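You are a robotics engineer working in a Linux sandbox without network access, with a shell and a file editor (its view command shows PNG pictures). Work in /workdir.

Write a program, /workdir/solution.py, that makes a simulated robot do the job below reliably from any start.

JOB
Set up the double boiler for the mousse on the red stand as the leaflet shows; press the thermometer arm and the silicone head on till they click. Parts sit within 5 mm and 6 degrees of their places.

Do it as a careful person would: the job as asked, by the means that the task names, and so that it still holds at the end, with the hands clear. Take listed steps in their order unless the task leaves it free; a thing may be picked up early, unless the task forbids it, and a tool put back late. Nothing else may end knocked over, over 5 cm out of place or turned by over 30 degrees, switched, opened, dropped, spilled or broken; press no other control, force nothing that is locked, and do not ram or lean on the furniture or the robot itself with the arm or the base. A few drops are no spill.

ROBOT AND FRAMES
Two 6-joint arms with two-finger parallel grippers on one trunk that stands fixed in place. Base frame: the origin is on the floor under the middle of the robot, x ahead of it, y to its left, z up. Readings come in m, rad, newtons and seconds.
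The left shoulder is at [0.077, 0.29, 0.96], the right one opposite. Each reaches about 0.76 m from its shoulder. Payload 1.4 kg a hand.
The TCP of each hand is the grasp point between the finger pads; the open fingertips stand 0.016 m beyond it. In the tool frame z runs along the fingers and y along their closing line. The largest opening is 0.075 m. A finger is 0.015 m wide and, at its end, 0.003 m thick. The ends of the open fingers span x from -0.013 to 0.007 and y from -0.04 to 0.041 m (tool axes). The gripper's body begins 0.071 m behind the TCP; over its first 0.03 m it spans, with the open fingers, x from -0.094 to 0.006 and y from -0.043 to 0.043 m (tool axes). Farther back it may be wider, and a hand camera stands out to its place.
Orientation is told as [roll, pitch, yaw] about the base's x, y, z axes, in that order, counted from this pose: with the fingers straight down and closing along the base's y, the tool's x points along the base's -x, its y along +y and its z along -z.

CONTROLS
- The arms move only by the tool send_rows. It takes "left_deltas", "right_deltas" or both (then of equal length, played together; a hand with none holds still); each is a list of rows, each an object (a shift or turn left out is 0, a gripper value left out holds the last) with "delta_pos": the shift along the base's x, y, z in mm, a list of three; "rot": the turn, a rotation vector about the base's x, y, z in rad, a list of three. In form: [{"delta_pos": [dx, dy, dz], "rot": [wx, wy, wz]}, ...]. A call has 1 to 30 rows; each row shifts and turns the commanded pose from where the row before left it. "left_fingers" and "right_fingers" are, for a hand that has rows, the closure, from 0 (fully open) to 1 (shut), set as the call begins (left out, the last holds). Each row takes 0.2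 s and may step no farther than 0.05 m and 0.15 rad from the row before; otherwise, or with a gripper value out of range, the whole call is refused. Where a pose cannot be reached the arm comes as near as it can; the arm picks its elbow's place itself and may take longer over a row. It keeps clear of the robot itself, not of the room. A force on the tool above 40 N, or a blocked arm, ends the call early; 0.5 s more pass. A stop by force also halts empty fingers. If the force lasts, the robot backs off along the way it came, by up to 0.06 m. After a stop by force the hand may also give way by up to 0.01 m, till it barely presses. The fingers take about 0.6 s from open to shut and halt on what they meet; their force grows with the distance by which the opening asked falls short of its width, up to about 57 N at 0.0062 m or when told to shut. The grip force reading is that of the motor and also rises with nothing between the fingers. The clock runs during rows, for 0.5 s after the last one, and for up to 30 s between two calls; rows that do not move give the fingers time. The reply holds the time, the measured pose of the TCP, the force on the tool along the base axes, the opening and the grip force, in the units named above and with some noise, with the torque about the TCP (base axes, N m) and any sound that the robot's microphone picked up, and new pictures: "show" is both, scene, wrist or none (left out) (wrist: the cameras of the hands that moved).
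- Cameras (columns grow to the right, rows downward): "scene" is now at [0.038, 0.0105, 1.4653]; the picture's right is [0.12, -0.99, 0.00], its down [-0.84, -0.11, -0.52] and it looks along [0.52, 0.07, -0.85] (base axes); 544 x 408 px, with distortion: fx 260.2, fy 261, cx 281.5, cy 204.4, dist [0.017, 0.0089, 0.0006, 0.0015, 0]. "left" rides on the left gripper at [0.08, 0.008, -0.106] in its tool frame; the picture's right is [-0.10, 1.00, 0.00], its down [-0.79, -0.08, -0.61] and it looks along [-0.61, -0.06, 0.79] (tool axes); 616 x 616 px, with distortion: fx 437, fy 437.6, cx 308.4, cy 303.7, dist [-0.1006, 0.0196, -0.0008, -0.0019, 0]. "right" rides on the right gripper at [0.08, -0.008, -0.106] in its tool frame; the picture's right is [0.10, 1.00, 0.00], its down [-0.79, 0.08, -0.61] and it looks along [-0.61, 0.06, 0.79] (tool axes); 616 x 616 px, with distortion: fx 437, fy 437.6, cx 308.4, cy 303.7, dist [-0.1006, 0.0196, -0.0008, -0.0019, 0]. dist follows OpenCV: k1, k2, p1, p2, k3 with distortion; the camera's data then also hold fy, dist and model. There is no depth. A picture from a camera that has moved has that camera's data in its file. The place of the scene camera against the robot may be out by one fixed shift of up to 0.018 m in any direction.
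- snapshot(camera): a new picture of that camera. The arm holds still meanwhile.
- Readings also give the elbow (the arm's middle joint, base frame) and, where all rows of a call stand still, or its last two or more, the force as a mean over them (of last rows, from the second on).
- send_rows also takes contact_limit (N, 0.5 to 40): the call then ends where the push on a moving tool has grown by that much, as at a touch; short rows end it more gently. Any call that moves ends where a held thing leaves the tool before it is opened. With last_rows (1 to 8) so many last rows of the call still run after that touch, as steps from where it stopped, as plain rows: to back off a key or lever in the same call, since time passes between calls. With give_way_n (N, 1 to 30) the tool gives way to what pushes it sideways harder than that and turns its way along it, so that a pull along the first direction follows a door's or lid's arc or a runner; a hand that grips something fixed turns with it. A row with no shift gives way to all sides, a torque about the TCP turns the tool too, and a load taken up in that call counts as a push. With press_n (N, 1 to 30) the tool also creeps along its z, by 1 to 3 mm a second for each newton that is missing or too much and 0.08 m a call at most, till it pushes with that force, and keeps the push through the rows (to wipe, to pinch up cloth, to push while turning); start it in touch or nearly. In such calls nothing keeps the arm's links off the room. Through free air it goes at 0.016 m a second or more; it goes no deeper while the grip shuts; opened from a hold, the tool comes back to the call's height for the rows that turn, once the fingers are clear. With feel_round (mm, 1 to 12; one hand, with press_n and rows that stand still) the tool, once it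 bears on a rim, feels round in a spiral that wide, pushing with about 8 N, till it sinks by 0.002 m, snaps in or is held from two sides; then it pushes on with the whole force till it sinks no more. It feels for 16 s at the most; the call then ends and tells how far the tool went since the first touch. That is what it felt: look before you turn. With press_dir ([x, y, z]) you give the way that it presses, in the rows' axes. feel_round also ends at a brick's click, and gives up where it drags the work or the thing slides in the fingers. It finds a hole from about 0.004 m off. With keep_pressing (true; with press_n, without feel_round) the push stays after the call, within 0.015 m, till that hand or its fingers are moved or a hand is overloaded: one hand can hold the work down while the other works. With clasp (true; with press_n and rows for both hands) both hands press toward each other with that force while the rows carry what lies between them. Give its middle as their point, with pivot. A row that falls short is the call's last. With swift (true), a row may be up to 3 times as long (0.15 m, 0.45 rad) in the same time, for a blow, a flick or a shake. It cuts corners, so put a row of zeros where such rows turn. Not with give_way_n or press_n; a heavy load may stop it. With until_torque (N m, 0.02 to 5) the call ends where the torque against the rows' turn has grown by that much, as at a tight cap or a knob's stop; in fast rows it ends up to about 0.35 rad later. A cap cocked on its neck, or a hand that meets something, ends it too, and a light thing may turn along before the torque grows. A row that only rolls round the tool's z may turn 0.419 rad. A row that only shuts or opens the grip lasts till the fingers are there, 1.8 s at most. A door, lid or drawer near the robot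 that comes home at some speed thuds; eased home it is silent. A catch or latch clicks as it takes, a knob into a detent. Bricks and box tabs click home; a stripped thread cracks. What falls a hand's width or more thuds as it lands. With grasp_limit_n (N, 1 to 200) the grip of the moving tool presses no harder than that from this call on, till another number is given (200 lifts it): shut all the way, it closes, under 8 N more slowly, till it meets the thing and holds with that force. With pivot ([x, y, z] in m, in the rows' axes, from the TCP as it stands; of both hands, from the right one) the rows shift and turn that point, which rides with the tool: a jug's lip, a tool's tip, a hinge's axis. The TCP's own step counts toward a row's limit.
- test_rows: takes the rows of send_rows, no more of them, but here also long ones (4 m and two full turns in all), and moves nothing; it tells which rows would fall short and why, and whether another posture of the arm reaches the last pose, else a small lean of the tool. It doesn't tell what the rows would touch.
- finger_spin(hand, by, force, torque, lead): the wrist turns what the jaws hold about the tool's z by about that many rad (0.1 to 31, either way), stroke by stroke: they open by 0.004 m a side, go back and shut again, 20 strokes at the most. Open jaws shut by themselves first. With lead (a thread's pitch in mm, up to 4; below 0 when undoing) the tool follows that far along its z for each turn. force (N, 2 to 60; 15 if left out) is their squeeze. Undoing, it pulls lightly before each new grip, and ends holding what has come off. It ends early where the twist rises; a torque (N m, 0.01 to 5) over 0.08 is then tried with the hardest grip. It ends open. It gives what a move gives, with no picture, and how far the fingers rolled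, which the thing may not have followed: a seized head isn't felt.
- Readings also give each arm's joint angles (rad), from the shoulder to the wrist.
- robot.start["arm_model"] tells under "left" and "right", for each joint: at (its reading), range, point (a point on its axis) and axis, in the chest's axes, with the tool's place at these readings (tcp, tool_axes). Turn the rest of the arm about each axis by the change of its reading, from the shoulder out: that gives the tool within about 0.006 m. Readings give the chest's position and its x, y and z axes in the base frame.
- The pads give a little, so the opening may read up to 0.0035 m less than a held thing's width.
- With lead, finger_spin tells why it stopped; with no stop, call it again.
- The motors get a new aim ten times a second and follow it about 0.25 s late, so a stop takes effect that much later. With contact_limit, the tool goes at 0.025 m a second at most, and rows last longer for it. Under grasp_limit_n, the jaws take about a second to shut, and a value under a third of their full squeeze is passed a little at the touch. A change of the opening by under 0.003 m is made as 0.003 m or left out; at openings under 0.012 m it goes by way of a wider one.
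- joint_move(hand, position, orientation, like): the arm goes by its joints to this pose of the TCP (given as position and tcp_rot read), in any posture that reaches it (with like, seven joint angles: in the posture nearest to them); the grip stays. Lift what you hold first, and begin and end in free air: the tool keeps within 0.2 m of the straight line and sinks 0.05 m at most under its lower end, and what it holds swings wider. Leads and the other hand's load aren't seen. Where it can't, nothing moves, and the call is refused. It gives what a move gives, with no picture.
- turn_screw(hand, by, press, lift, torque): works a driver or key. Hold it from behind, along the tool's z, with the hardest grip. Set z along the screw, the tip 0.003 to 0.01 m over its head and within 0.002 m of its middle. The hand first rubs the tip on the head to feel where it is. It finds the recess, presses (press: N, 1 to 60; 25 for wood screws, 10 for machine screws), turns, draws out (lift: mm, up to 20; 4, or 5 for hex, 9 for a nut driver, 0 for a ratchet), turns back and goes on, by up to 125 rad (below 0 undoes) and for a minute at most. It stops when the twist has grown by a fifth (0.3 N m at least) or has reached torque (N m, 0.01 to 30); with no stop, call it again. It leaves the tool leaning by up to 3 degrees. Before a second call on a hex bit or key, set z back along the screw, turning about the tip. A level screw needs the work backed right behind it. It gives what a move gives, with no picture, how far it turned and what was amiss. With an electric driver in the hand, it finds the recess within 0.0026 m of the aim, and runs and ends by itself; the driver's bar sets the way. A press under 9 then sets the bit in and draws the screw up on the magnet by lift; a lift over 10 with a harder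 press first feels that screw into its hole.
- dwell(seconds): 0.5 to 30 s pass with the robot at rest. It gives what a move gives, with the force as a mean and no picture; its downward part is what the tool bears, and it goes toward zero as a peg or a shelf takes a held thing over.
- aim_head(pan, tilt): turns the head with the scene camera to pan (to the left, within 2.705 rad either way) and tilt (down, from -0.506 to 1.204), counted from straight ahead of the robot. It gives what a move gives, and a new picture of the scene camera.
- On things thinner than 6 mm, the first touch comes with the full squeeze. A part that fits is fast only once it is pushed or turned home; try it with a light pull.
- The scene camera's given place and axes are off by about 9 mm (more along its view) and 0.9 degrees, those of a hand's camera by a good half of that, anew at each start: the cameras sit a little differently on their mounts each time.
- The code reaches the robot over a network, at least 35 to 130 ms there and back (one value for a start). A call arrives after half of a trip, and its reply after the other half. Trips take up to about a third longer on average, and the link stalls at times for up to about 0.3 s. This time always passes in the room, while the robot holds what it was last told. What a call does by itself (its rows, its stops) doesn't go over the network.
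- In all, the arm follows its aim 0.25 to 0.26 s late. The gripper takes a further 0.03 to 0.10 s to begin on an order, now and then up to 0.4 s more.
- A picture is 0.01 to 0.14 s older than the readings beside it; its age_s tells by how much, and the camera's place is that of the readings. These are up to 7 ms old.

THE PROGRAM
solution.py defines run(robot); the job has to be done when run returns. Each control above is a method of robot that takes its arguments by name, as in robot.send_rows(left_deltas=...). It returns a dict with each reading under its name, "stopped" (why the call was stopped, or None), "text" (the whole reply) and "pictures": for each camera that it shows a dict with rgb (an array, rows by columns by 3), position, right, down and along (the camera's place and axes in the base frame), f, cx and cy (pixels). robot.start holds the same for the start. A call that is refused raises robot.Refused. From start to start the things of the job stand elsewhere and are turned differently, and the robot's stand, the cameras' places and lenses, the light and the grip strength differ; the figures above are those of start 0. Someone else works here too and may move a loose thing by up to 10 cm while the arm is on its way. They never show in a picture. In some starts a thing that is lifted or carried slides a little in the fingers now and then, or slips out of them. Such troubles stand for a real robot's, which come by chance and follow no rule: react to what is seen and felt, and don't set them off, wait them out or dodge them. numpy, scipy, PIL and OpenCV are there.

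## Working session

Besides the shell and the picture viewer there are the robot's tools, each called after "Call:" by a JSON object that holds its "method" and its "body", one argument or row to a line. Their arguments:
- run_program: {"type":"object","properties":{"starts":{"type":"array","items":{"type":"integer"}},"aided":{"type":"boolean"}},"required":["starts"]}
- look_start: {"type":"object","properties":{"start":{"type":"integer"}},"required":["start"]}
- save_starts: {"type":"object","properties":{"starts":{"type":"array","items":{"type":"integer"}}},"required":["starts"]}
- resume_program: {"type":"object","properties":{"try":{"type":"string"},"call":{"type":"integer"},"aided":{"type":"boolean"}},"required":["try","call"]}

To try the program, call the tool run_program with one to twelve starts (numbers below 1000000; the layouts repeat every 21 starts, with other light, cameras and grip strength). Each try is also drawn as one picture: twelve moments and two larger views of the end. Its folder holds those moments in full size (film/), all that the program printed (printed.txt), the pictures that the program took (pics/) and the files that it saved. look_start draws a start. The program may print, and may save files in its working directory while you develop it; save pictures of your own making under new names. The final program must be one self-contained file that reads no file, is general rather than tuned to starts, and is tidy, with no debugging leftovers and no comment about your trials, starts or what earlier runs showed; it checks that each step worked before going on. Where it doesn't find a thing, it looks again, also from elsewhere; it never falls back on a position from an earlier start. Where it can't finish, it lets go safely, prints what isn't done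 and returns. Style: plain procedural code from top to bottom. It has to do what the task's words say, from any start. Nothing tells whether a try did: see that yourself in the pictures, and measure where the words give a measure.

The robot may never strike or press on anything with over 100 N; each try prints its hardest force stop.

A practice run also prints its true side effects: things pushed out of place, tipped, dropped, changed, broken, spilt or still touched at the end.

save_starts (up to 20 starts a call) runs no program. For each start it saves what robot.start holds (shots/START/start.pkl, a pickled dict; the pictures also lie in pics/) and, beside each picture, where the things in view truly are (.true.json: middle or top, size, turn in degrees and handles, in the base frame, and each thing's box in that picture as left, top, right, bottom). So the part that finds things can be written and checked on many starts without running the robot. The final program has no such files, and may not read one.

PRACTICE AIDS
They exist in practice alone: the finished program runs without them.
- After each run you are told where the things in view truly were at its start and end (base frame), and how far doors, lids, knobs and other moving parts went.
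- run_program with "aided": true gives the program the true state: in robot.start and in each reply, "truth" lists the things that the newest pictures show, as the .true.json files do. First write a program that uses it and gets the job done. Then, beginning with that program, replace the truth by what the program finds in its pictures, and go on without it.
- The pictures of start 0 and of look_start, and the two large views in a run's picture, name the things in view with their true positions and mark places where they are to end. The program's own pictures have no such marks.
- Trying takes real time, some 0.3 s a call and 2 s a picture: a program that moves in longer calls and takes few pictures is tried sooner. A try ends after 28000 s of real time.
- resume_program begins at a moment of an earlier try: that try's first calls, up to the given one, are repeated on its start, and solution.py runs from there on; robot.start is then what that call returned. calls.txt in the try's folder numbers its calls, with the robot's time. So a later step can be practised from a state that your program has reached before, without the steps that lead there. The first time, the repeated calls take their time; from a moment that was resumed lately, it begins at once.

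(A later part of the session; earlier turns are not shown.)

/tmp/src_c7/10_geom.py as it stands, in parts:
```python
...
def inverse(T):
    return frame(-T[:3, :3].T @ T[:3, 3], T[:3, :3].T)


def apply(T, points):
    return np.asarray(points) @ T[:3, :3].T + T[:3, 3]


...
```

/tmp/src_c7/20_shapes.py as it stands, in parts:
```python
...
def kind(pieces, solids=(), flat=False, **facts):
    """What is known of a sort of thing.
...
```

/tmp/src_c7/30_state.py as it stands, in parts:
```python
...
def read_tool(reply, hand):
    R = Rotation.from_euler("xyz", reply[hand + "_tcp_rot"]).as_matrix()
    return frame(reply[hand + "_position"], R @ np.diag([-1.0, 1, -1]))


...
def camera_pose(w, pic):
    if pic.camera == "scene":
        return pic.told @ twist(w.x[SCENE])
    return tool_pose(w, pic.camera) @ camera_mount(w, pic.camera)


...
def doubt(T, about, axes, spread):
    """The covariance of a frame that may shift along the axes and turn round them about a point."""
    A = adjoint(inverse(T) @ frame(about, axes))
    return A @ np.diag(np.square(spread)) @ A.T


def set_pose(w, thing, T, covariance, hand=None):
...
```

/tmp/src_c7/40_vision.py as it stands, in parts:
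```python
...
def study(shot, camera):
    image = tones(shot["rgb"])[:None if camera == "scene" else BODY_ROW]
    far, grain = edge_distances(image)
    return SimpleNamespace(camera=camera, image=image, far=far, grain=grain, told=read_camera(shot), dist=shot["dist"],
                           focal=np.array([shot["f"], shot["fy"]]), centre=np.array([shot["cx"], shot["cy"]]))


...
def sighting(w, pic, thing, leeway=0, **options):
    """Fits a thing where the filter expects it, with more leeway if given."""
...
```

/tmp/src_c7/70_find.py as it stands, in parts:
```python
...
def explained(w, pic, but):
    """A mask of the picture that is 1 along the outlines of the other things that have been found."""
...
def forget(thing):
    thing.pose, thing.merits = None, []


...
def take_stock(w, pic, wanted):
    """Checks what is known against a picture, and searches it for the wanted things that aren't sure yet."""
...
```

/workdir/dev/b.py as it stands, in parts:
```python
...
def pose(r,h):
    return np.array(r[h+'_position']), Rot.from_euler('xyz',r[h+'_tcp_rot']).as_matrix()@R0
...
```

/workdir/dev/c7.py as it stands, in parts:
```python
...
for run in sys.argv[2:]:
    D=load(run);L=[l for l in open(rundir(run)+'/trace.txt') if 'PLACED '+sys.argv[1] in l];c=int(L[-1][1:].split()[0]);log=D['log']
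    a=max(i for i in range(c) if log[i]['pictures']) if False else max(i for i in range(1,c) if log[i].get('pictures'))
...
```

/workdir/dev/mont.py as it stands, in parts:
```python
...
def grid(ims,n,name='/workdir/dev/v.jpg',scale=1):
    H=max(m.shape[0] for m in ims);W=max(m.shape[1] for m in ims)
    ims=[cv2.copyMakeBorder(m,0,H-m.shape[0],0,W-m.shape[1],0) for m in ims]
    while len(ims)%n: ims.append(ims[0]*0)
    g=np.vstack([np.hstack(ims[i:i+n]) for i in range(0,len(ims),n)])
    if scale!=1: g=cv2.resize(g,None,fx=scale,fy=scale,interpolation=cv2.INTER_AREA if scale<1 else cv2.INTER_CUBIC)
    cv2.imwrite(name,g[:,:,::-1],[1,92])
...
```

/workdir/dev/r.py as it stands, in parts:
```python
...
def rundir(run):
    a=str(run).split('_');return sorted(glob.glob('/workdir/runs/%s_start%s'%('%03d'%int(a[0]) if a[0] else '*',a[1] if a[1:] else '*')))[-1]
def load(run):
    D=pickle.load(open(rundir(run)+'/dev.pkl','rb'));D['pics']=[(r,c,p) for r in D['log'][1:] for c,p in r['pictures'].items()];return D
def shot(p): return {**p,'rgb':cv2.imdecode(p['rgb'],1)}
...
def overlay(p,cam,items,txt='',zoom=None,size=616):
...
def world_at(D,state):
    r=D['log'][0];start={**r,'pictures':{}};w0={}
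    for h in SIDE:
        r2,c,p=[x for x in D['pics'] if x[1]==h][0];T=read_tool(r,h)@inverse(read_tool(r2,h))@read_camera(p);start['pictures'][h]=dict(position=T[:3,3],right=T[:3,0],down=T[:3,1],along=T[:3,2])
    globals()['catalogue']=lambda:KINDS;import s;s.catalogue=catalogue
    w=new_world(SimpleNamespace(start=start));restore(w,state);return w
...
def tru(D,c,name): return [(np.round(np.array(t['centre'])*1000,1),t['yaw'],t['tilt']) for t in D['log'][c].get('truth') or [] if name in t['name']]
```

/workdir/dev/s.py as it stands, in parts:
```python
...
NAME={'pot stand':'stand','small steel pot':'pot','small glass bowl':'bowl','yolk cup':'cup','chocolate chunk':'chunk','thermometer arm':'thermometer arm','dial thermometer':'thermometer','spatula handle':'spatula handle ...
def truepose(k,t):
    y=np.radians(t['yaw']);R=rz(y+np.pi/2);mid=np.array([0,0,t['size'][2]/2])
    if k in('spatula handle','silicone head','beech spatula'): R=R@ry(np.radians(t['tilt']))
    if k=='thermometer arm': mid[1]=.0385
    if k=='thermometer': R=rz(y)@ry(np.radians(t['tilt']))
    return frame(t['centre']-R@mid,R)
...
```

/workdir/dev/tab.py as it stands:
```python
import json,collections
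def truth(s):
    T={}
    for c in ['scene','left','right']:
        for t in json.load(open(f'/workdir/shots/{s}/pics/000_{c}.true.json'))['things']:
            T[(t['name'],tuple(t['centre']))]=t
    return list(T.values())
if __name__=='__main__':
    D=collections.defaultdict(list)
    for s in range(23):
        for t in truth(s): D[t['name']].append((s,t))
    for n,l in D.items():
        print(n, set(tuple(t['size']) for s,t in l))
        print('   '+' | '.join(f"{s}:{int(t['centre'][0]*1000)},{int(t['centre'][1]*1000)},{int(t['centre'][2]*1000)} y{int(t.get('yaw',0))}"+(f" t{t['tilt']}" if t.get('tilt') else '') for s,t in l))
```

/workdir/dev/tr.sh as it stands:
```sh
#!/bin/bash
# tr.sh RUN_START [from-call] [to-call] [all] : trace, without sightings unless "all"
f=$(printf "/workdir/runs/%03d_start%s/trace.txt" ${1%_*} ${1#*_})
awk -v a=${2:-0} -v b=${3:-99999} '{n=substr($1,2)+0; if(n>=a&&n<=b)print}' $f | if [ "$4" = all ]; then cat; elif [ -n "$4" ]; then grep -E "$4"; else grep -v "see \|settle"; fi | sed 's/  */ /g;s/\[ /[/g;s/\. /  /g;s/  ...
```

```bash
cd /workdir/dev; cat g4.py; cat s.py; python3 - <<'E'
from r import *
D=load('26_40')
print([(i,c[0]) for i,(r,c,p) in enumerate(D['pics']) if any('dial' in t['name'] for t in r.get('truth') or [])])
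E
```

```text
# g4.py RUN name "[pics]" [k]: fit the true pose and run spot in pictures
from r import *
import s as S
D=load(sys.argv[1]);n=sys.argv[2];ims=[];end=[e['surveyed'] for e in D['log'] if 'surveyed' in e][0];we=world_at(D,end);rel=inverse(we.things['stand'].pose)@pose_of(we,we.things[n])
log=[];_m=S.merit_of
def mo(w,pic,t,f,mask): r=_m(w,pic,t,f,mask);log.append(f"{r:.2f}/{f.match:.2f}@{np.linalg.norm((camera_pose(w,pic)@f.T-T)[:3,3])*1000:.0f}");return r
S.merit_of=mo
for i in eval(sys.argv[3]):
    r,c,p=D['pics'][i];w=world_at(D,r['state']);pic=study(shot(p),c);t=w.things[n];t.pose=None;t.merits=[];take_stock(w,pic,[])
    T=w.things['stand'].pose@rel;log.clear();spot(w,pic,t,.3);L=list(log);set_pose(w,t,T,np.diag([.002]*3+[.02]*3)**2)
    f=sighting(w,pic,t)
    print(i,f and f'true m{f.match:.2f} w{f.weakest:.2f} sh{f.share:.2f} merit {_m(w,pic,t,f,explained(w,pic,t)):.2f} {T[:3,:3]@f.change[:3]*1000}','spot',*L)
    if f: ims.append(overlay(p,c,[(n,f.T,1)],str(i),zoom=0,size=440))
grid(ims,3)
import glob,sys,pickle,time
sys.path.insert(0,'/workdir/dev')
for _f in sorted(glob.glob('/workdir/src/*.py')): exec(compile(open(_f).read(),_f,'exec'))
from tab import truth
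from mont import pics,grid
np.set_printoptions(precision=2,suppress=True,linewidth=200)
NAME={'pot stand':'stand','small steel pot':'pot','small glass bowl':'bowl','yolk cup':'cup','chocolate chunk':'chunk','thermometer arm':'thermometer arm','dial thermometer':'thermometer','spatula handle':'spatula handle','silicone head':'silicone head','beech spatula':'beech spatula','utensil rest':'rest','chocolate platter':'platter','double boiler leaflet':'leaflet'}
def truepose(k,t):
    y=np.radians(t['yaw']);R=rz(y+np.pi/2);mid=np.array([0,0,t['size'][2]/2])
    if k in('spatula handle','silicone head','beech spatula'): R=R@ry(np.radians(t['tilt']))
    if k=='thermometer arm': mid[1]=.0385
    if k=='thermometer': R=rz(y)@ry(np.radians(t['tilt']))
    return frame(t['centre']-R@mid,R)
def true_world(s):
    w=new_world(SimpleNamespace(start=pickle.load(open(f'/workdir/shots/{s}/start.pkl','rb'))));n=0
    for t in truth(s):
        k=NAME.get(t['name'])
        if k=='chunk': n+=1;k=f'chunk {n}'
        if k: w.things[k].pose=truepose(k,t)
    if w.things['leaflet'].pose is None: w.things['leaflet'].pose=shifted(w.things['stand'].pose,[.245,0,0])
    w.clutter=0;P=np.vstack([apply(t.pose,t.kind.points) for t in known(w)]);w.left_limit=max(.42,P[:,1].max()+.02);w.table=ConvexHull(P[:,:2]).equations
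    for t in known(w): t.first=t.pose
    for h in SIDE: w.arms[h].q=parked(h)
    return w
[(0, 's'), (1, 'l'), (2, 'l'), (3, 'l'), (4, 'l'), (5, 'r'), (6, 'r'), (7, 'r'), (8, 'r'), (9, 'l'), (10, 'l'), (11, 'l'), (12, 'l'), (13, 'r'), (14, 'r'), (15, 'r'), (16, 'r'), (17, 'l'), (18, 'r'), (19, 'r'), (20, 'r'), (21, 's'), (22, 'l'), (23, 'l'), (24, 'l'), (25, 'l'), (26, 'l'), (27, 'l'), (28, 'r'), (29, 'r'), (30, 'r'), (31, 'r'), (32, 'l'), (33, 'l'), (34, 'l'), (35, 'l'), (36, 'l'), (37, 'r'), (38, 'r'), (39, 'l'), (40, 'r'), (41, 's'), (42, 'r'), (43, 'l'), (44, 'l'), (45, 'l'), (46, 'l'), (47, 'r'), (48, 'l'), (49, 'l'), (50, 'l'), (51, 'l'), (52, 's'), (53, 'l'), (54, 'l'), (55, 'l'), (56, 'l'), (57, 'r'), (58, 'l'), (59, 'l'), (60, 'l'), (61, 'l'), (62, 'r'), (63, 'r'), (64, 'r'), (65, 'r')]
```

```bash
cd /workdir; sed -n '1,/^def sighting/p' src/40*
```

```text
# ---------------------------------------------------------------- fitting outlines to pictures

WAYS = 12
BODY_ROW = 458


def tones(rgb):
    """Brightness, redness and blueness on a log scale, so that light and shade matter little."""
    mix = np.array([[1 / 3, 1, -0.4], [1 / 3, -1, -0.4], [1 / 3, 0, 0.8]], np.float32)
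    return np.log(cv2.GaussianBlur(np.asarray(rgb, np.float32), (0, 0), 0.7) + 25) @ mix


def edge_distances(image):
    """For each direction of edge, every pixel's distance to the nearest such edge; and the grain in grey levels."""
    smooth = cv2.GaussianBlur(image, (0, 0), 0.7)
    gx, gy = cv2.Sobel(smooth, -1, 1, 0) / 8, cv2.Sobel(smooth, -1, 0, 1) / 8
    xx, yy, xy = (gx * gx).sum(2), (gy * gy).sum(2), (gx * gy).sum(2)
    strength, angle = np.sqrt(xx + yy) * np.exp(smooth[..., 0]), np.arctan2(2 * xy, xx - yy) / 2
    grain = max(np.median(np.linalg.norm(image - smooth, axis=2) * np.exp(smooth[..., 0])), 0.15)
    gx, gy = [(20 * strength * f(angle) / grain).astype(np.int16) for f in (np.cos, np.sin)]
    edge = cv2.Canny(gx, gy, 70, 115, L2gradient=True) > 0
    maps = [~(edge & (np.abs(np.cos(angle - k * np.pi / WAYS)) > np.cos(0.3))) for k in range(WAYS)]
    return np.stack([cv2.distanceTransform(m.astype(np.uint8), cv2.DIST_L2, 3) for m in maps]), grain


def study(shot, camera):
    image = tones(shot["rgb"])[:None if camera == "scene" else BODY_ROW]
    far, grain = edge_distances(image)
    return SimpleNamespace(camera=camera, image=image, far=far, grain=grain, told=read_camera(shot), dist=shot["dist"],
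                           focal=np.array([shot["f"], shot["fy"]]), centre=np.array([shot["cx"], shot["cy"]]))


def photograph(w, *cameras):
    """Pictures of the scene camera or of the hands' cameras, taken at rest together with fresh readings."""
    still = {"left" if camera == "scene" else camera: [{"delta_pos": [0, 0, 0]}] for camera in cameras}
    reply = send(w, still, show="scene" if "scene" in cameras else "wrist")
    return [study(reply["pictures"][camera], camera) for camera in cameras]


def project(pic, points):
    z = np.maximum(points[..., 2], 1e-3)
    x, y = points[..., 0] / z, points[..., 1] / z
    r = np.minimum(x * x + y * y, 3)
    k1, k2, p1, p2 = pic.dist[:4]
    scale = 1 + r * (k1 + k2 * r)
    return np.stack([x * scale + 2 * p1 * x * y + p2 * (r + 2 * x * x),
                     y * scale + 2 * p2 * x * y + p1 * (r + 2 * y * y)], -1) * pic.focal + pic.centre


def behind(hulls, eye, points, grow, mouth=None):
    """Which points the hulls hide from the eye; a mouth (radius, height) lets it look inside."""
    hidden = np.zeros(len(points), bool)
    for faces in hulls:
        a, b = faces[:, :3] @ eye + faces[:, 3] - grow, points @ faces[:, :3].T + faces[:, 3] - grow
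        i = np.flatnonzero(~((a > 0) & (b > 0)).any(1))
        share = a / (a - b[i] + 1e-12)
        hidden[i] |= np.where(a > 0, share, 0).max(1) < np.where(b[i] > 0, share, 1).min(1)
    if mouth:
        crossing = points + (eye - points) * (mouth[1] - points[:, 2:]) / (eye[2] - points[:, 2:])
        hidden &= (np.maximum(np.hypot(*points.T[:2]), np.hypot(*crossing.T[:2])) > mouth[0]) | (points[:, 2] < 0.002)
    return hidden


def blockers(w, pic, but=None):
    """The things, fingers and arms that may hide a thing from a camera, in its frame. Only large things show through glass."""
    to_camera = inverse(camera_pose(w, pic))
    shapes = [(shape, to_camera @ pose_of(w, thing), None if but and but.kind.glass else shape.mouth or shape.glass)
              for thing in known(w) for shape in [thing.kind]
              if thing is not but and (not shape.glass or (but and but.kind.radius < 0.07))]
    balls = []
    for hand, arm in w.arms.items():
        shapes.append((finger_shape(round(arm.width, 3)), to_camera @ tool_pose(w, hand), None))
        if hand != pic.camera:
            balls.append(arm_balls(hand, true_joints(w, hand), tool_balls(hand, OPEN)[:23]))
    balls = np.vstack(balls)
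    return shapes, np.c_[apply(to_camera, balls[:, :3]), balls[:, 3]]


def in_sight(pic, points, blocking=((), np.zeros((0, 4)))):
    pixels = project(pic, points)
    seen = (points[:, 2] > 0.02) & (pixels > 4).all(1) & (pixels < np.array(pic.image.shape[1::-1]) - 5).all(1)
    rays = unit(points)
    for shape, T, mouth in blocking[0]:
        near = seen & (np.linalg.norm(np.cross(rays, apply(T, shape.middle)), axis=1) < shape.radius + 0.06)
        seen[near] = ~behind(shape.screens, inverse(T)[:3, 3], apply(inverse(T), points[near]), 0.0007, mouth)
    middles, radii = blocking[1][:, :3], blocking[1][:, 3]
    along = rays @ middles.T
    covered = (along > 0) & (along < np.linalg.norm(points, axis=1)[:, None])
    return seen & ~(covered & ((middles ** 2).sum(1) - along ** 2 < radii ** 2)).any(1)


def showing(shape, eye):
    """The edge samples that show from a place in the shape's frame; inner edges count for less than the outline."""
    edges = shape.edges
    toward = unit(eye - edges[:, :3])
    first, second = (toward * edges[:, 6:9]).sum(1), (toward * edges[:, 9:12]).sum(1)
    outline = (first > 0) != (second > 0)
    keep = outline | ((edges[:, 12] > 0) & (first > 0.12) & (second > 0.12))
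    edges = edges[keep]
    edges[~outline[keep], 13] *= 0.4
    return edges[~behind(shape.hulls, eye, edges[:, :3], -0.0004, shape.mouth)]


def imaged(pic, edges, T):
    """Pixels, normals and lengths of edge samples, and how the pixels move with the frame."""
    points = apply(T, edges[:, :3])
    pixels = project(pic, points)
    D = np.stack([(project(pic, points + 1e-5 * T[:3, k]) - pixels) / 1e-5 for k in range(3)], -1)
    along = np.einsum("nij,nj->ni", D, edges[:, 3:6])
    moves = np.concatenate([D, np.cross(edges[:, None, :3], D)], 2)
    return pixels, unit(along) @ [[0, 1], [-1, 0]], np.linalg.norm(along, axis=1) * edges[:, 13], moves


def telling(normals, lengths, moves, covariance):
    """Shares of the samples in a score: those that alone pin some motion down count for more."""
    J = np.einsum("ni,nij->nj", normals, moves)
    lever = lengths * (J @ np.linalg.inv(J.T @ (J * lengths[:, None]) / 300 + np.linalg.inv(covariance)) * J).sum(1)
    return 0.6 * lengths / lengths.sum() + 0.4 * lever / lever.sum()


def rough_fit(rng, pic, edges, T, covariance):
    """Searches the likely frames for the one whose outline lies nearest to edges of the same direction."""
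    pixels, normals, lengths, moves = imaged(pic, edges, T)
    k = np.searchsorted(np.cumsum(telling(normals, lengths, moves, covariance)), (np.arange(160) + 0.5) / 160)
    way = np.round(np.arctan2(normals[k, 1], normals[k, 0]) / np.pi * WAYS).astype(int) % WAYS
    L = np.linalg.cholesky(covariance)
    _, reach, modes = np.linalg.svd((moves[k] @ L).reshape(-1, 6) / np.sqrt(len(k)), full_matrices=False)
    L = L @ modes.T
    shifts = (moves[k] @ L).reshape(-1, 6).T
    tries = rng.normal(size=(int(np.clip(100 * reach[0], 300, 2000)), 6)) * (reach > reach[0] / 4)
    slack = max(reach[0] / 5, 1.5)
    while True:
        at = (pixels[k] + 0.5 + (tries @ shifts).reshape(len(tries), -1, 2)).astype(int)
        far = pic.far[way, np.clip(at[..., 1], 0, pic.far.shape[1] - 1), np.clip(at[..., 0], 0, pic.far.shape[2] - 1)]
        score = (1 / (1 + (far / max(slack, 1.2)) ** 2)).mean(1) - 0.003 * (tries ** 2).sum(1)
        tries = np.repeat(tries[np.argsort(-score)[:30]], 12, 0)
        if slack < 0.5:
            return T @ twist(L @ tries[0])
        tries[1:] += rng.normal(size=tries[1:].shape) * np.minimum(0.6 * slack / (reach + 1e-9), 0.6)
        slack *= 0.8


def nearest_edges(pic, pixels, normals, reach):
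    """How far along each normal the likeliest edge lies; far out where there is none."""
    steps = np.arange(-reach - 1, reach + 1.01, 0.5)
    profile = 0
    for aside in (-1.5, 0, 1.5):
        at = ((pixels + aside * normals @ [[0, 1], [-1, 0]])[:, None] + steps[:, None] * normals[:, None]).astype("f4")
        profile = profile + cv2.remap(pic.image, at, None, cv2.INTER_CUBIC, borderMode=cv2.BORDER_REPLICATE) / 3
    change = profile[:, 2:] - profile[:, :-2]
    light = np.exp(profile[:, 1:-1, 0])
    slope = np.linalg.norm(change, axis=2) * light
    crisp = np.linalg.norm(change[:, 1:-1] - change.mean(1, keepdims=True), axis=2) * light[:, 1:-1]
    a, b, c, steps = slope[:, :-2], slope[:, 1:-1], slope[:, 2:], steps[2:-2]
    merit = ((b >= a) & (b > c) & (crisp > 3.5 * pic.grain)) * np.sqrt(b / light[:, 1:-1]) / (1 + (2 * steps / reach) ** 2)
    best = np.arange(len(pixels)), merit.argmax(1)
    a, b, c = a[best], b[best], c[best]
    return np.where(merit[best] > 0, steps[best[1]] + 0.25 * (a - c) / np.minimum(a - 2 * b + c, -1e-9), 99)


def fine_fit(pic, edges, T, expected, covariance):
    """Draws an outline onto the edges beside it; gives the frame, the share that matches and what was learnt."""
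    prior = np.linalg.inv(covariance)
    for reach in (4, 3, 2, 2):
        pixels, normals, lengths, moves = imaged(pic, edges, T)
        J = np.einsum("ni,nij->nj", normals, moves)
        offsets = nearest_edges(pic, pixels, normals, reach)
        step, change = np.zeros(6), untwist(inverse(expected) @ T)
        for _ in range(4):
            weighted = J.T * lengths / 10 / (1 + ((offsets - J @ step) / (0.35 * reach)) ** 2) ** 2
            step = np.linalg.solve(weighted @ J + prior, weighted @ offsets - prior @ change)
        T = T @ twist(step)
    change = untwist(inverse(expected) @ T)
    hits = np.clip(1.6 - np.abs(offsets - J @ step), 0, 1)
    by_direction = np.linalg.solve((normals.T * lengths) @ normals + np.eye(2), (normals.T * lengths * hits) @ normals)
    hits *= telling(normals, lengths, moves, covariance)
    return SimpleNamespace(T=T, change=change, information=weighted @ J, surprise=change @ prior @ change, hits=hits,
                           pixels=pixels, match=hits.sum(), weakest=np.linalg.eigvals(by_direction).real.min())


def fit(rng, pic, shape, expected, covariance, blocking=((), np.zeros((0, 4))), tries=2, least=0.25):
    """The best fit of a shape near an expected frame (camera axes), or None if too little of it is in sight."""
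    def sighted(T):
        edges = showing(shape, inverse(T)[:3, 3])
        seen = in_sight(pic, apply(T, edges[:, :3]), blocking)
        return edges[seen], edges[seen, 13].sum() / edges[:, 13].sum()

    edges, share = sighted(expected)
    if share < least:
        return None
    fits = [(fine_fit(pic, edges, expected, expected, covariance), share)]
    for _ in range(tries):
        if max(found.match for found, _ in fits) > 0.9:
            break
        T = rough_fit(rng, pic, edges, expected, covariance)
        there, share = sighted(T)
        if share > 0.7 * least:
            fits.append((fine_fit(pic, there, rough_fit(rng, pic, there, T, covariance / 9), expected, covariance), share))
    best, best.share = max(fits, key=lambda pair: pair[0].match - 0.004 * pair[0].surprise)
    return best


def sighting(w, pic, thing, leeway=0, **options):
```

```bash
cd /workdir/dev; cat > g5.py <<'E'
# g5.py RUN name "[pics]" [rel-expr]: fit the TRUE pose (from truth) and run spot in pictures
from r import *
import s as S
D=load(sys.argv[1]);n=sys.argv[2];ims=[]
log=[];_m=S.merit_of
def mo(w,pic,t,f,mask): r=_m(w,pic,t,f,mask);log.append((r,f"{r:.2f}/{f.match:.2f}@{np.linalg.norm(apply(camera_pose(w,pic)@f.T,t.kind.middle)-apply(T,t.kind.middle))*1000:.0f}"));return r
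S.merit_of=mo
for i in eval(sys.argv[3]):
    r,c,p=D['pics'][i];w=world_at(D,r['state']);pic=study(shot(p),c);t=w.things[n];forget(t);take_stock(w,pic,[])
    tr={}
    for e in D['log']:
        tr.update({NAME.get(u['name']):u for u in e.get('truth') or []})
        if e is r: break
    T=w.things['stand'].pose@inverse(truepose('stand',tr['stand']))@truepose(n,tr[n])
    if sys.argv[4:]: T=eval(sys.argv[4])
    set_pose(w,t,T,doubt(T,apply(T,t.kind.middle),np.eye(3),[.004]*3+[.04]*3))
    f=sighting(w,pic,t)
    if not f: continue
    a=f'true m{f.match:.2f} w{f.weakest:.2f} sh{f.share:.2f} merit {_m(w,pic,t,f,explained(w,pic,t)):.2f} {T[:3,:3]@f.change[:3]*1000}'
    forget(t);log.clear();take_stock(w,pic,[t])
    print(i,c[0],tr[n]['tilt'],a,'spot',*[x[1] for x in sorted(log)[::-1][:4]])
    ims.append(overlay(p,c,[(n,f.T,1)],str(i),zoom=0,size=330))
grid(ims[:12],4)
E
python3 g5.py 26_40 thermometer "[13,14,15,16,18,19,20,28,29,30,31]"
```

```text
15 r 0 true m0.90 w0.83 sh0.24 merit 0.28 [0.68 0.12 0.41] spot 0.37/0.61@75 0.29/0.68@165 0.26/0.28@99 0.20/0.25@176
16 r 0 true m0.84 w0.73 sh0.48 merit 0.54 [ 0.76 -0.42  0.89] spot 0.54/0.84@2 0.28/0.58@240 0.25/0.39@170 0.24/0.31@212
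18 r 0 true m0.91 w0.84 sh0.48 merit 0.54 [ 0.36 -0.06  0.67] spot 0.53/0.70@277 0.53/0.90@2 0.48/0.62@304 0.45/0.53@239
30 r 0 true m0.88 w0.86 sh0.48 merit 0.61 [0.2  1.13 1.28] spot 0.60/0.87@2 0.51/0.68@177 0.35/0.43@231 0.20/0.41@258
31 r 0 true m0.81 w0.66 sh0.48 merit 0.50 [ 0.82 -0.74  0.23] spot 0.50/0.80@1 0.46/0.51@177 0.31/0.41@235 0.26/0.47@335
```

View /workdir/dev/v.jpg

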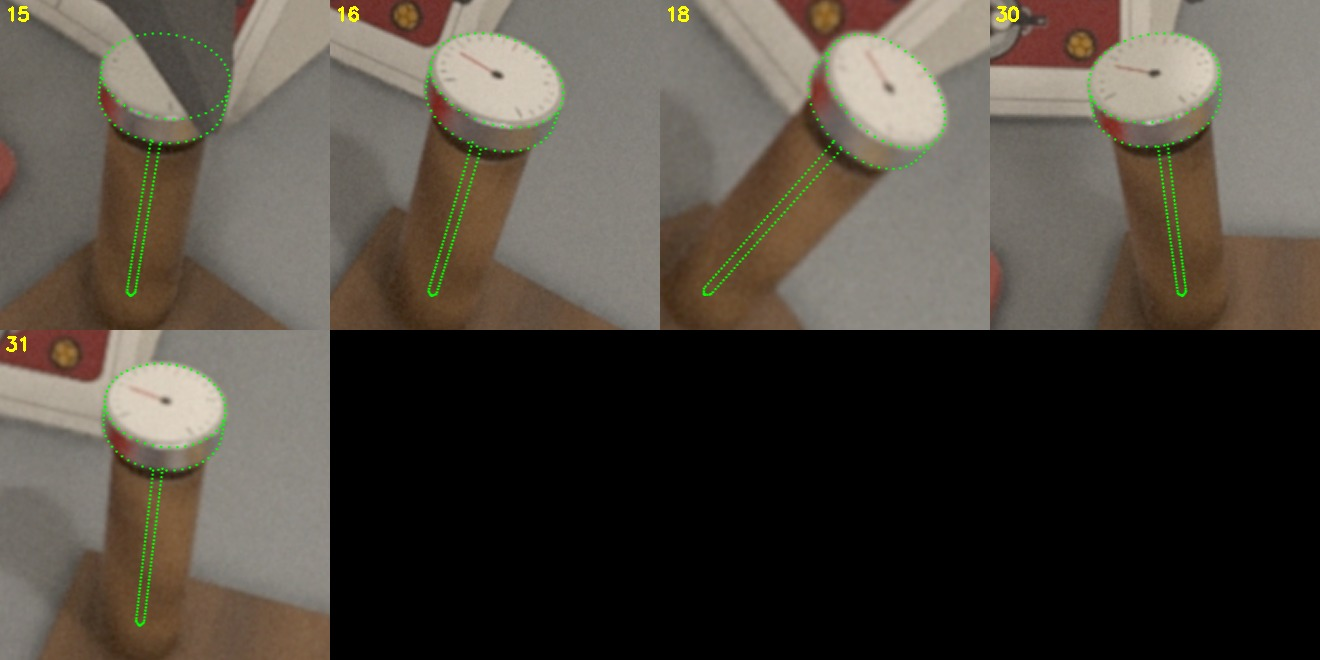

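```bash
cd /workdir/dev; W=150 ./tr.sh 26_54 262 999 | grep -v "AGAIN th$" | head -48; python3 - <<'E'
from r import *
D=load('26_54');last=None
for i in range(len(D['log'])):
    t=tru(D,i,'dial')
    if t and str(t)!=last: last=str(t);print(i,t)
E
```

```text
[262 p97] AGAIN done th [2 2.4 0.3] 
[262 p97] MOVE th right gap 2 grip [0 0 25.] from [628 -393 756.] STOP [360 -131 741.] q [-5 54 100 -30 86 -57.]
[275 p99] fingers right 0 -> 0.0 26.4
[277 p99] fingers right 23 -> 23.0 0.1
[278 p99] SETBACK the fingers did not get hold of the th
[281 p100] AGAIN done th [4 -7 -1.2] 
[281 p100] MOVE th right gap 4 grip [0 0 25.] from [637 -405 755.] STOP [363 -139 741.] q [-14 74 40 44 58 -57.]
[283 p101] SETBACK the th is not where it was
[284 p101] REPLY stopped in row 5 (right hand): the force on the tool passed its limit at 40 N (the readings are from after the stop); the commanded p
[287 p101] AGAIN stand
[291 p103] AGAIN done stand [0 -0 -0.] 
[291 p103] AGAIN rest
[293 p104] AGAIN done rest [-0.3 -0.1 -0 ] 
[295 p105] AGAIN done th [0.5 -0.2 -0.9] 
[295 p105] MOVE th right gap 4 grip [0 0 25.] from [637 -405 754.] STOP [385 -278 741.] q [-14 75 37 46 58 -57.]
[298 p106] SETBACK the th is not where it was
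[299 p106] AGAIN stand
[303 p108] AGAIN done stand [0 -0 0.] 
[305 p109] AGAIN done th [-0.1 0.1 -0 ] 
[305 p109] MOVE th right gap 4 grip [0 0 25.] from [637 -405 754.] STOP [395 74 741.] q [-14 75 37 45 58 -57.]
[308 p110] SETBACK the th is not where it was
[309 p110] AGAIN stand
[313 p112] AGAIN done stand [-0 -0 -0.] 
[313 p112] AGAIN rest
[315 p113] AGAIN done rest [0 -0.1 -0 ] 
[317 p114] AGAIN done th [-0 0.1 0.2] 
[317 p114] MOVE th right gap 4 grip [0 0 25.] from [637 -405 754.] STOP [446 -171 741.] q [-14 76 36 46 58 -57.]
[320 p115] SETBACK the th is not where it was
[321 p115] AGAIN stand
[323 p116] AGAIN done stand [0 0 0.] 
[323 p116] AGAIN rest
[325 p117] AGAIN done rest [-0.1 -0 -0 ] 
[327 p118] AGAIN done th [0 0.1 -0.1] 
[327 p118] MOVE th right gap 4 grip [0 0 25.] from [637 -405 754.] STOP [368 -146 741.] q [-14 75 37 46 58 -57.]
[329 p119] SETBACK the th is not where it was
[330 p119] AGAIN stand
[334 p121] AGAIN done stand [-0 -0 0.] 
[336 p122] AGAIN done th [0 0 0.] 
[336 p122] MOVE th right gap 4 grip [0 0 25.] from [638 -405 754.] STOP [380 -145 741.] q [-14 75 38 45 58 -57.]
[339 p123] SETBACK the th is not where it was
[340 p123] AGAIN stand
[346 p126] AGAIN done stand [-0 0 -0.] 
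[348 p127] AGAIN done th [0.2 0 -0.3] 
[348 p127] MOVE th right gap 4 grip [0 0 25.] from [638 -405 754.] STOP [366 103 741.] q [-14 75 37 45 58 -57.]
[351 p128] SETBACK the th is not where it was
[352 p128] REPLY stopped in row 5 (right hand): the force on the tool passed its limit at 40 N (the readings are from after the stop); the commanded p
[355 p128] AGAIN stand
[356 p128] REPLY stopped in row 4 (right hand): the force on the tool passed its limit at 40 N (the readings are from after the stop); the commanded p
0 [(array([ 690., -344.,  755.]), 132.0, 84)]
256 [(array([ 690., -345.,  755.]), 133.0, 84)]
269 [(array([ 690., -345.,  755.]), 134.0, 84)]
270 [(array([ 691., -345.,  755.]), 134.0, 84)]
275 [(array([ 693., -353.,  755.]), 141.0, 84)]
```

```bash
cd /workdir/dev; W=170 ./tr.sh 26_54 244 284 'MOVE|settle|fingers r|SETB|see r101|see r9[5689] ther'; python3 r.py 26_54 "[95,96,98,99,100,101,105,106]" 4 330 raw; python3 - <<'E'
from r import *
D=load('26_54')
for i in list(range(266,276))+[282,283,284]:
    e=D['log'][i];d=e.get('drive')
    if d: print(i,np.degrees(d['goal']).round(1),np.degrees(d['q']-d['goal']).round(1),e['right_contact_force'])
E
```

```text
[245 p95] see r95 th m0.72 w0.71 s4 sh0.93 [1.2 0.5 -1 ] [0.8 1.1 0.2]
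[245 p95] see r95 th m0.75 w0.73 s0 sh0.94 wide [-0.5 -0.5 0.2] [1 1.3 -0 ]
[247 p96] see r96 th m0.53 w0.49 s6 sh0.93 [0.9 -1 -0.4] [0 -0.1 -0 ]
[247 p96] see r96 th m0.70 w0.68 s0 sh0.93 wide [-2.7 -3.9 2.2] [0.4 0.6 -0.2]
[249 p96] settle True n2 [1.5 0.7 0.4] bias [0.6 -4.5 -4.1 -1.2 -1.6 -0.3]
[254 p96] settle True n4 [1.5 0.5 2.2] bias [-0 -3.5 -3.9 -3 -2.1 -0.6]
[256 p96] fingers right 0 -> 0.0 41.5
[258 p96] fingers right 29 -> 29.0 0.0
[259 p96] SETBACK the fingers did not get hold of the th
[262 p97] MOVE th right gap 2 grip [0 0 25.] from [628 -393 756.] STOP [360 -131 741.] q [-5 54 100 -30 86 -57.]
[264 p98] see r98 th m0.76 w0.72 s2 sh0.94 [-0.8 -0 -1.5] [0.1 0.3 -0.7]
[264 p98] see r98 th m0.78 w0.73 s0 sh0.94 wide [-1.8 -0.8 -1.1] [-0 0.3 -0.9]
[266 p99] see r99 th m0.69 w0.65 s1 sh0.78 [-0.5 0.3 0.1] [-0 -0.1 -0.3]
[266 p99] see r99 th m0.76 w0.66 s0 sh0.79 wide [-1.4 -0.4 0.1] [-0.1 -0.2 -0.8]
[268 p99] settle True n2 [0.4 -0.3 0.3] bias [0.6 -3.2 0.6 -5.7 -0.6 0 ]
[273 p99] settle False n4 [3.2 -0.3 3.7] bias [0.5 -2.8 3.9 -8.1 -1 0 ]
[275 p99] fingers right 0 -> 0.0 26.4
[277 p99] fingers right 23 -> 23.0 0.1
[278 p99] SETBACK the fingers did not get hold of the th
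[281 p100] MOVE th right gap 4 grip [0 0 25.] from [637 -405 755.] STOP [363 -139 741.] q [-14 74 40 44 58 -57.]
[283 p101] see r101 stand m0.18 w0.15 s0 sh0.32 [0.1 -0.2 -0.4] [-0 0 -0.]
[283 p101] see r101 stand m0.28 w0.25 s3 sh0.39 wide [9.8 -5 -0.4] [-0 -0 -0.4]
[283 p101] see r101 rest m0.16 w0.16 s0 sh0.38 [0.3 0.1 0.6] [0 -0.1 -0 ]
[283 p101] see r101 rest m0.18 w0.16 s2 sh0.38 wide [-0.9 -7.1 -0.5] [-0 0.1 -0.2]
[283 p101] see r101 th m0.23 w0.16 s3 sh1.00 [-0.4 1.1 -0.7] [1.4 1.5 0.1]
[283 p101] see r101 th m0.21 w0.13 s0 sh1.00 wide [0.7 0.7 0.1] [0.3 0.5 0.2]
[283 p101] SETBACK the th is not where it was
267 [ -5.   48.2 100.8 -24.5  86.5 -56.8] [-0.  -0.  -0.4  0.1 -0.   0.2] [3.6, -0.5, -1.2]
268 [ -5.   48.2 100.8 -24.5  86.5 -56.8] [-0.   0.  -0.  -0.1  0.  -0. ] [2.6, -0.5, 0.2]
269 [ -5.   53.4 100.3 -29.1  86.5 -56.8] [ 0.  -0.1 -0.5  0.4  0.1  0. ] [-5.1, 0.0, 3.1]
270 [ -5.   53.9 100.2 -29.5  86.5 -56.8] [ 0.  -0.2  0.4 -1.4 -0.  -0.1] [1.0, 0.1, 3.4]
271 [ -5.   53.9 100.2 -29.5  86.5 -56.8] [ 0.  -0.3  0.1 -0.7  0.  -0. ] [-5.5, -0.3, 3.1]
272 [ -5.   53.9 100.2 -29.5  86.5 -56.8] [ 0.  -0.1 -0.3 -0.5  0.  -0. ] [-5.4, 1.3, 3.6]
273 [ -5.   53.9 100.2 -29.5  86.5 -56.8] [ 0.  -0.  -0.2 -0.6  0.  -0. ] [2.6, -0.5, 3.2]
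274 [ -5.   53.9 100.  -30.1  86.5 -56.8] [-0.  -0.1  0.1 -0.1 -0.1 -0. ] [1.1, -0.4, 1.2]
282 [-14.3  71.2  24.3  60.8  58.4 -56.6] [-0.2  0.5 -1.  -2.   0.1 -0.3] [-6.4, 1.5, 0.1]
```

View /workdir/dev/v.jpg

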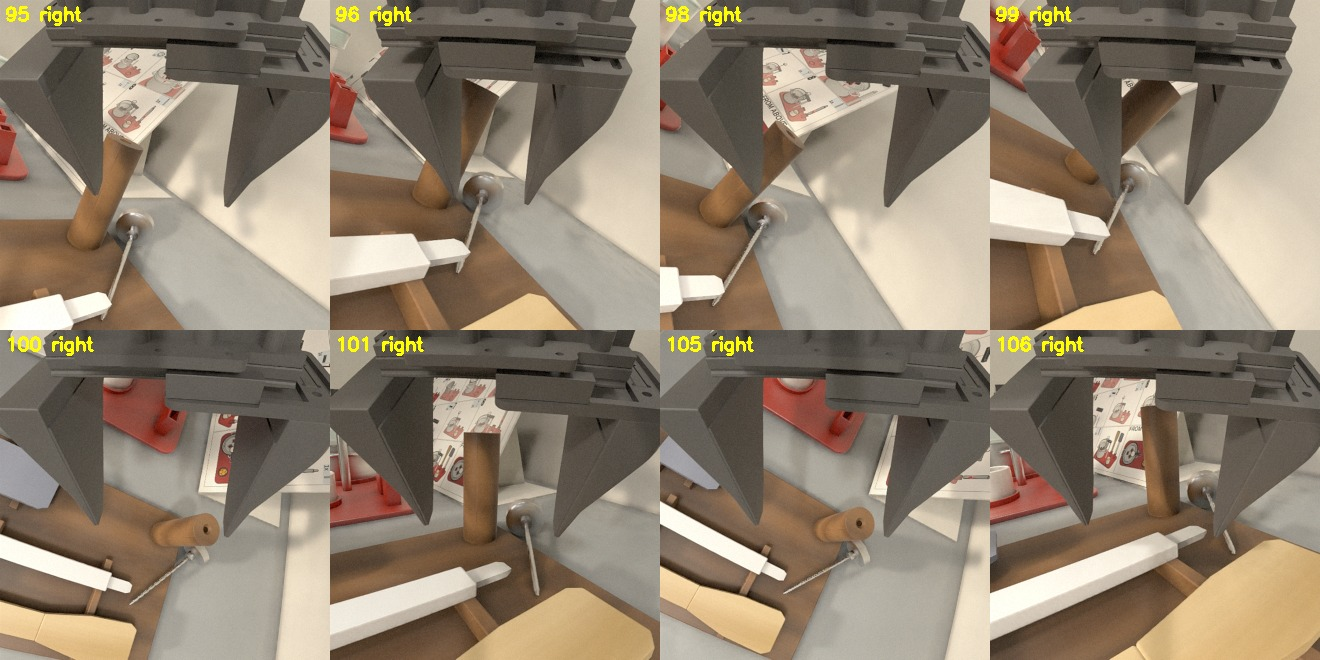

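```bash
cd /workdir/dev; cat > c8.py <<'E'
# c8.py RUN.. : failed grips: move, settle, closing width, tilt of closing axis, and the last picture
from r import *
import re
ims=[]
for run in sys.argv[1:]:
    D=load(run);L=open(rundir(run)+'/trace.txt').read().split('\n')
    for i,l in enumerate(L):
        if 'did not get hold' in l:
            mv=[x for x in L[:i] if ' MOVE ' in x][-1];st=[x for x in L[:i] if 'settle' in x][-1];c=int(st[1:].split()[0]);p=int(re.search(r' p(\d+)',st)[1])
            h='left' if ' left gap' in mv else 'right';T=read_tool(D['log'][c],h);f=[x.split('->')[1] for x in L[i-3:i] if f'fingers {h} 0 ' in x]
            print(run,c,re.sub(' +',' ',re.sub(r'STOP \[.*?\]','',mv.split('MOVE')[1])+st.split('settle')[1].split('bias')[0]),'open %.0f'%(D['log'][c][h+'_width']*1000),'roll %.0f'%np.degrees(np.arcsin(T[2,1])),'F',D['log'][c][h+'_contact_force'][2],f)
            r,cam,pp=D['pics'][p];n=mv.split('MOVE ')[1].split(' '+h)[0];it=[e[1:] for e in D['ev'] if e[0]==p and e[1]==n]
            ims.append(overlay(pp,cam,it and [max(it,key=lambda e:e[2])],f'{run} p{p}',zoom=0,size=330))
grid(ims[:12],4)
E
python3 c8.py 26_48 26_54 26_42 26_43 26_47
```

```text
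26_48 421  thermometer left gap 21 grip [ 0. 0. 25.] from [ 497. -209. 863.] q [ 49. 60. 87. -47. 86. -22.] True n2 [-0.2 -0.9 -0.7]  open 29 roll 19 F 2.6 [' 0.0 45.5']
26_48 440  thermometer right gap 36 grip [ 0. 0. 45.] from [ 487. -212. 862.] q [-8. 65. 58. 68. 43. 40.] False n3 [ 3.2 -0.3 6.7]  open 29 roll 27 F 0.9 []
26_48 460  thermometer right gap 14 grip [ 0. 0. 45.] from [ 499. -214. 866.] q [ 33. 65. 69. 56. 153. -53.] True n4 [-1.2 -0.5 -1.4]  open 29 roll -27 F -2.5 [' 0.0 34.6']
26_48 475  thermometer right gap 27 grip [ 0. 0. 65.] from [ 495. -206. 868.] q [ -7. 43. 103. 18. 24. -95.] False n3 [-8.9 0.8 -3.4]  open 29 roll -18 F -2.2 []
26_48 548  spatula handle right gap 12 grip [ 0. 0. 120.] from [ 413. -235. 763.] q [ 6. 70. 42. 68. 89. 9.] False n4 [-7.2 -0.5 -3. ]  open 40 roll 6 F 0.2 []
26_48 660  beech spatula right gap 11 grip [ 0. 0. 198.] from [ 381. -296. 758.] q [ 0. 68. 45. 56. 90. 1.] False n4 [ 2.2 -0. 7.1]  open 75 roll 3 F -1.6 []
26_54 254  thermometer right gap 3 grip [ 0. 0. 25.] from [ 627. -391. 754.] q [ -9. 54. 86. -4. 73. -49.] True n4 [1.5 0.5 2.2]  open 29 roll -25 F 3.5 [' 0.0 41.5']
26_54 273  thermometer right gap 2 grip [ 0. 0. 25.] from [ 628. -393. 756.] q [ -5. 54. 100. -30. 86. -57.] False n4 [ 3.2 -0.3 3.7]  open 19 roll -44 F 3.2 [' 0.0 26.4']
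26_42 358  thermometer arm left gap 9 grip [ 0. 15. 7.] from [575. 1. 891.] q [ 14. 67. 37. 63. 45. 110.] False n4 [-6.4 1.3 2.1]  open 44 roll 1 F 0.0 []
26_43 148  chunk 1 left gap 11 grip [0. 0. 5.] from [ 284. -162. 741.] q [ 64. 63. 58. 48. 79. -44.] False n3 [ 2.8 -5. 6.2]  open 52 roll 5 F -1.0 []
26_47 121  chunk 1 left gap 11 grip [0. 0. 5.] from [ 380. -114. 741.] q [53. 64. 56. 46. 98. 27.] False n4 [ 3.7 -4.7 6.1]  open 52 roll 1 F 1.0 []
26_47 413  beech spatula right gap 9 grip [ 0. 0. 198.] from [ 349. -339. 762.] q [-4. 58. 63. 48. 89. -5.] True n2 [ 0.6 -0.2 0.8]  open 75 roll 3 F -1.2 [' 25.0 25.0']
```

View /workdir/dev/v.jpg

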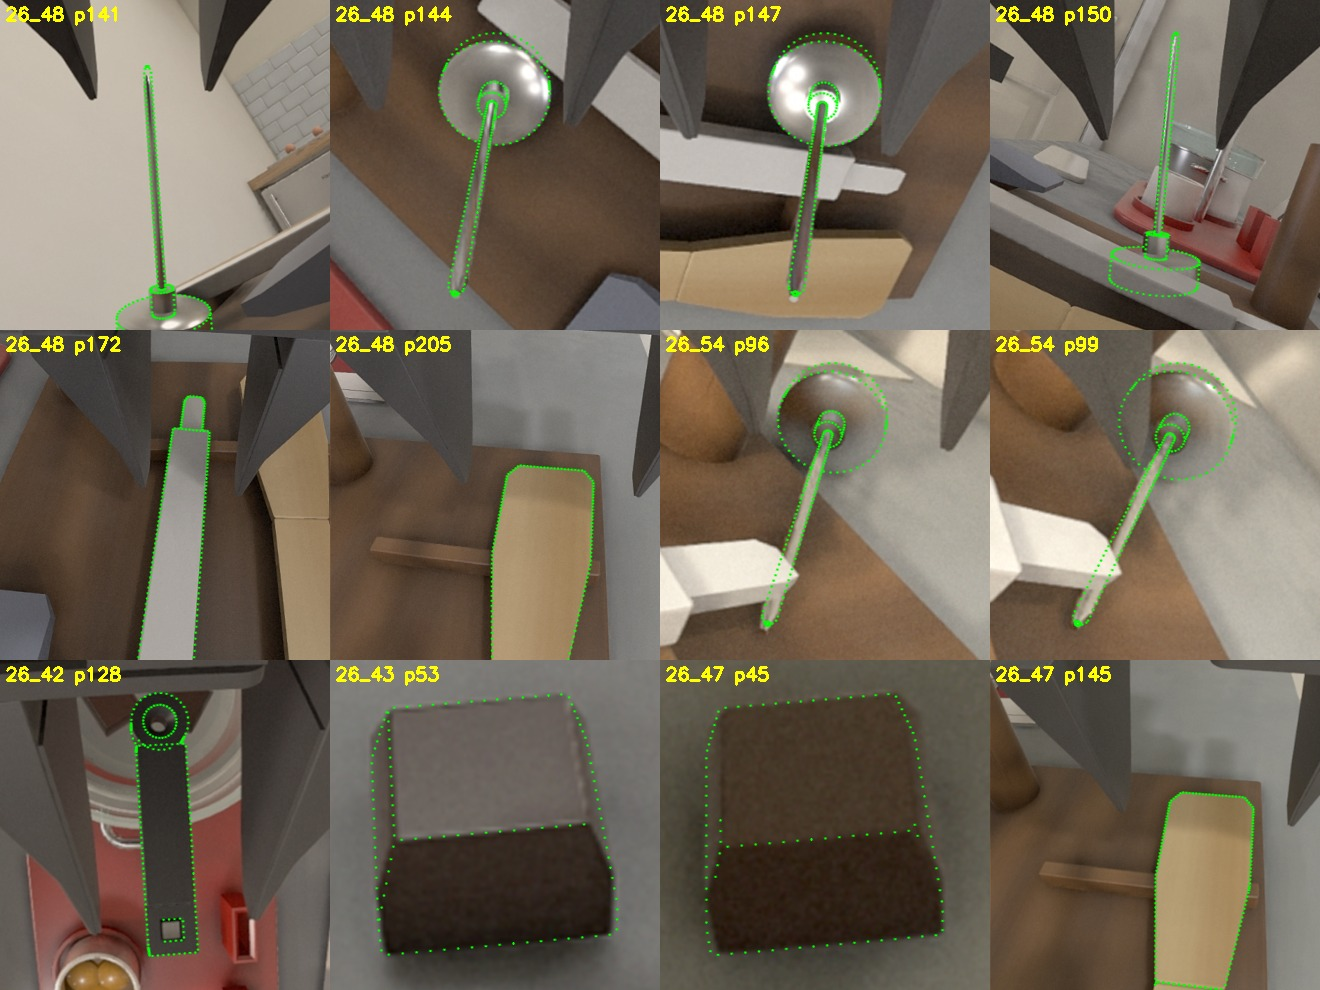

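```bash
cd /workdir/dev; python3 - <<'E'
from r import *
np.set_printoptions(precision=0,formatter={'float':lambda x:'%.0f'%x})
for run,cs in (('26_48',(440,548,660)),('26_42',(358,)),('26_43',(148,)),('26_47',(121,))):
    D=load(run)
    for c in cs:
      print('--',run)
      for i in range(c-4,c+1):
        e=D['log'][i];d=e.get('drive')
        if d: print(i,'n',d['n'],'want',(d['goal']-d['q0'])*1000,'err',(d['q']-d['goal'])*1000,'bias',d['bias']*1000,'fr',d['fr']*1000)
D=load('26_47')
for i in range(408,417): print(i,tru(D,i,'beech'),D['log'][i]['right_width'])
E
```

```text
-- 26_48
436 n 3 want [3 9 -7 69 -1 -0] err [-3 5 -22 -59 1 -2] bias [-1 9 -18 40 -8 0] fr [4 25 19 32 13 12]
437 n 9 want [50 -45 184 -111 -15 67] err [-7 5 9 6 -3 -8] bias [-3 1 -12 25 -7 0] fr [4 21 16 27 12 12]
438 n 2 want [11 -7 3 -20 2 14] err [-3 4 2 -1 -3 4] bias [-1 -1 -15 23 -6 3] fr [5 22 14 28 12 13]
439 n 2 want [3 -4 -2 1 3 -4] err [-2 -12 15 1 -3 4] bias [0 -2 -16 24 -5 1] fr [6 22 14 28 12 12]
440 n 2 want [2 12 -15 -1 3 -4] err [0 -6 -18 9 -2 -4] bias [1 2 -21 23 -4 -0] fr [6 20 17 28 13 13]
-- 26_48
544 n 7 want [0 12 91 -107 1 3] err [0 27 9 2 -0 6] bias [1 15 -30 27 1 3] fr [5 28 18 15 11 12]
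545 n 3 want [-0 -24 -3 -11 0 -6] err [0 10 -28 4 -0 0] bias [1 6 -30 27 1 1] fr [5 23 17 15 11 10]
546 n 2 want [-0 -10 28 -4 0 -0] err [0 1 3 6 -0 1] bias [1 3 -20 25 1 1] fr [5 25 11 16 11 10]
547 n 2 want [-0 -1 -3 -6 0 -1] err [0 -8 -6 -7 -0 1] bias [1 2 -21 23 1 0] fr [5 25 10 17 11 11]
548 n 2 want [-0 8 6 7 0 -1] err [0 3 12 14 -1 -0] bias [1 5 -19 26 1 0] fr [5 24 10 16 11 11]
-- 26_48
656 n 8 want [1 29 80 -106 1 -1] err [-1 7 -5 4 -0 1] bias [4 17 -30 19 1 -0] fr [5 25 19 15 11 12]
657 n 2 want [1 -4 10 -13 0 -1] err [-1 4 -4 9 -0 1] bias [4 15 -28 18 1 -1] fr [5 24 19 15 11 12]
658 n 2 want [1 -4 4 -9 0 -1] err [-1 4 -1 3 -0 1] bias [4 13 -27 15 2 -1] fr [5 25 20 17 11 12]
659 n 2 want [1 -4 1 -3 0 -1] err [-1 4 2 -6 -1 1] bias [5 12 -27 14 2 -1] fr [5 25 20 18 11 12]
660 n 2 want [1 -4 -2 6 1 -1] err [-1 -3 -22 19 -1 1] bias [5 11 -27 16 2 -1] fr [5 26 20 16 11 12]
-- 26_42
354 n 3 want [-0 -42 103 -116 1 -13] err [0 13 2 13 0 -4] bias [1 9 -27 34 -3 2] fr [5 15 10 23 17 15]
355 n 2 want [-0 -15 12 -26 -0 4] err [0 5 4 12 0 3] bias [1 4 -27 30 -3 4] fr [5 18 10 26 17 14]
356 n 2 want [-0 -5 -4 -12 -0 -3] err [0 6 -30 10 0 -2] bias [1 2 -29 26 -3 3] fr [5 19 10 28 17 14]
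357 n 2 want [-0 -6 30 -10 -0 2] err [0 -1 -17 -4 -0 -1] bias [1 -0 -18 22 -3 3] fr [5 20 10 30 17 14]
358 n 2 want [-0 1 17 4 0 1] err [0 -4 -8 47 -1 -1] bias [1 0 -12 23 -3 4] fr [5 20 13 30 17 14]
-- 26_43
144 n 2 want [-0 -0 -17 2 1 0] err [0 1 -2 5 -0 -1] bias [1 6 -21 8 -1 0] fr [5 24 21 12 9 9]
145 n 8 want [12 72 -14 -64 3 13] err [-1 -4 -3 -8 -2 1] bias [1 5 -21 7 -1 1] fr [5 24 21 12 9 9]
146 n 2 want [2 11 0 3 2 0] err [2 -5 -1 -0 1 1] bias [1 7 -20 10 -1 0] fr [5 25 20 10 9 9]
147 n 2 want [-2 5 1 0 -1 -1] err [1 2 7 -3 -1 0] bias [1 8 -19 10 -1 0] fr [5 26 20 10 9 9]
148 n 2 want [-1 -2 -7 3 1 -0] err [0 -2 -19 4 2 -0] bias [0 8 -22 11 -0 0] fr [5 25 19 10 9 9]
-- 26_47
117 n 8 want [-4 57 11 -75 -2 -5] err [1 -3 13 1 -2 -2] bias [-0 -3 -11 -0 1 1] fr [6 29 20 16 14 8]
118 n 2 want [-1 10 -14 -7 2 1] err [1 -5 -0 -5 1 -1] bias [-0 -2 -16 -1 2 2] fr [6 30 18 16 14 7]
119 n 2 want [-1 5 0 5 -1 1] err [0 -5 1 -6 -1 -0] bias [-0 -0 -16 1 1 2] fr [6 31 18 15 14 7]
120 n 2 want [-0 5 -1 6 1 0] err [0 -1 6 2 -0 -1] bias [-1 1 -16 3 2 2] fr [6 32 18 17 13 7]
121 n 2 want [-0 1 -6 -2 0 1] err [0 -1 -21 3 1 -1] bias [-1 2 -18 2 2 2] fr [6 32 18 16 13 7]
408 [(array([460, -347, 763]), -91.0, 90)] 0.0749
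409 [(array([460, -347, 763]), -91.0, 90)] 0.0749
410 [(array([460, -347, 763]), -91.0, 90)] 0.0749
411 [(array([460, -347, 763]), -91.0, 90)] 0.0749
412 [(array([460, -347, 763]), -91.0, 90)] 0.0749
413 [(array([460, -347, 763]), -91.0, 90)] 0.0749
414 [(array([573, -349, 757]), -91.0, 97)] 0.025
415 [(array([573, -349, 757]), -91.0, 97)] 0.025
416 [(array([573, -349, 757]), -91.0, 97)] 0.025
```

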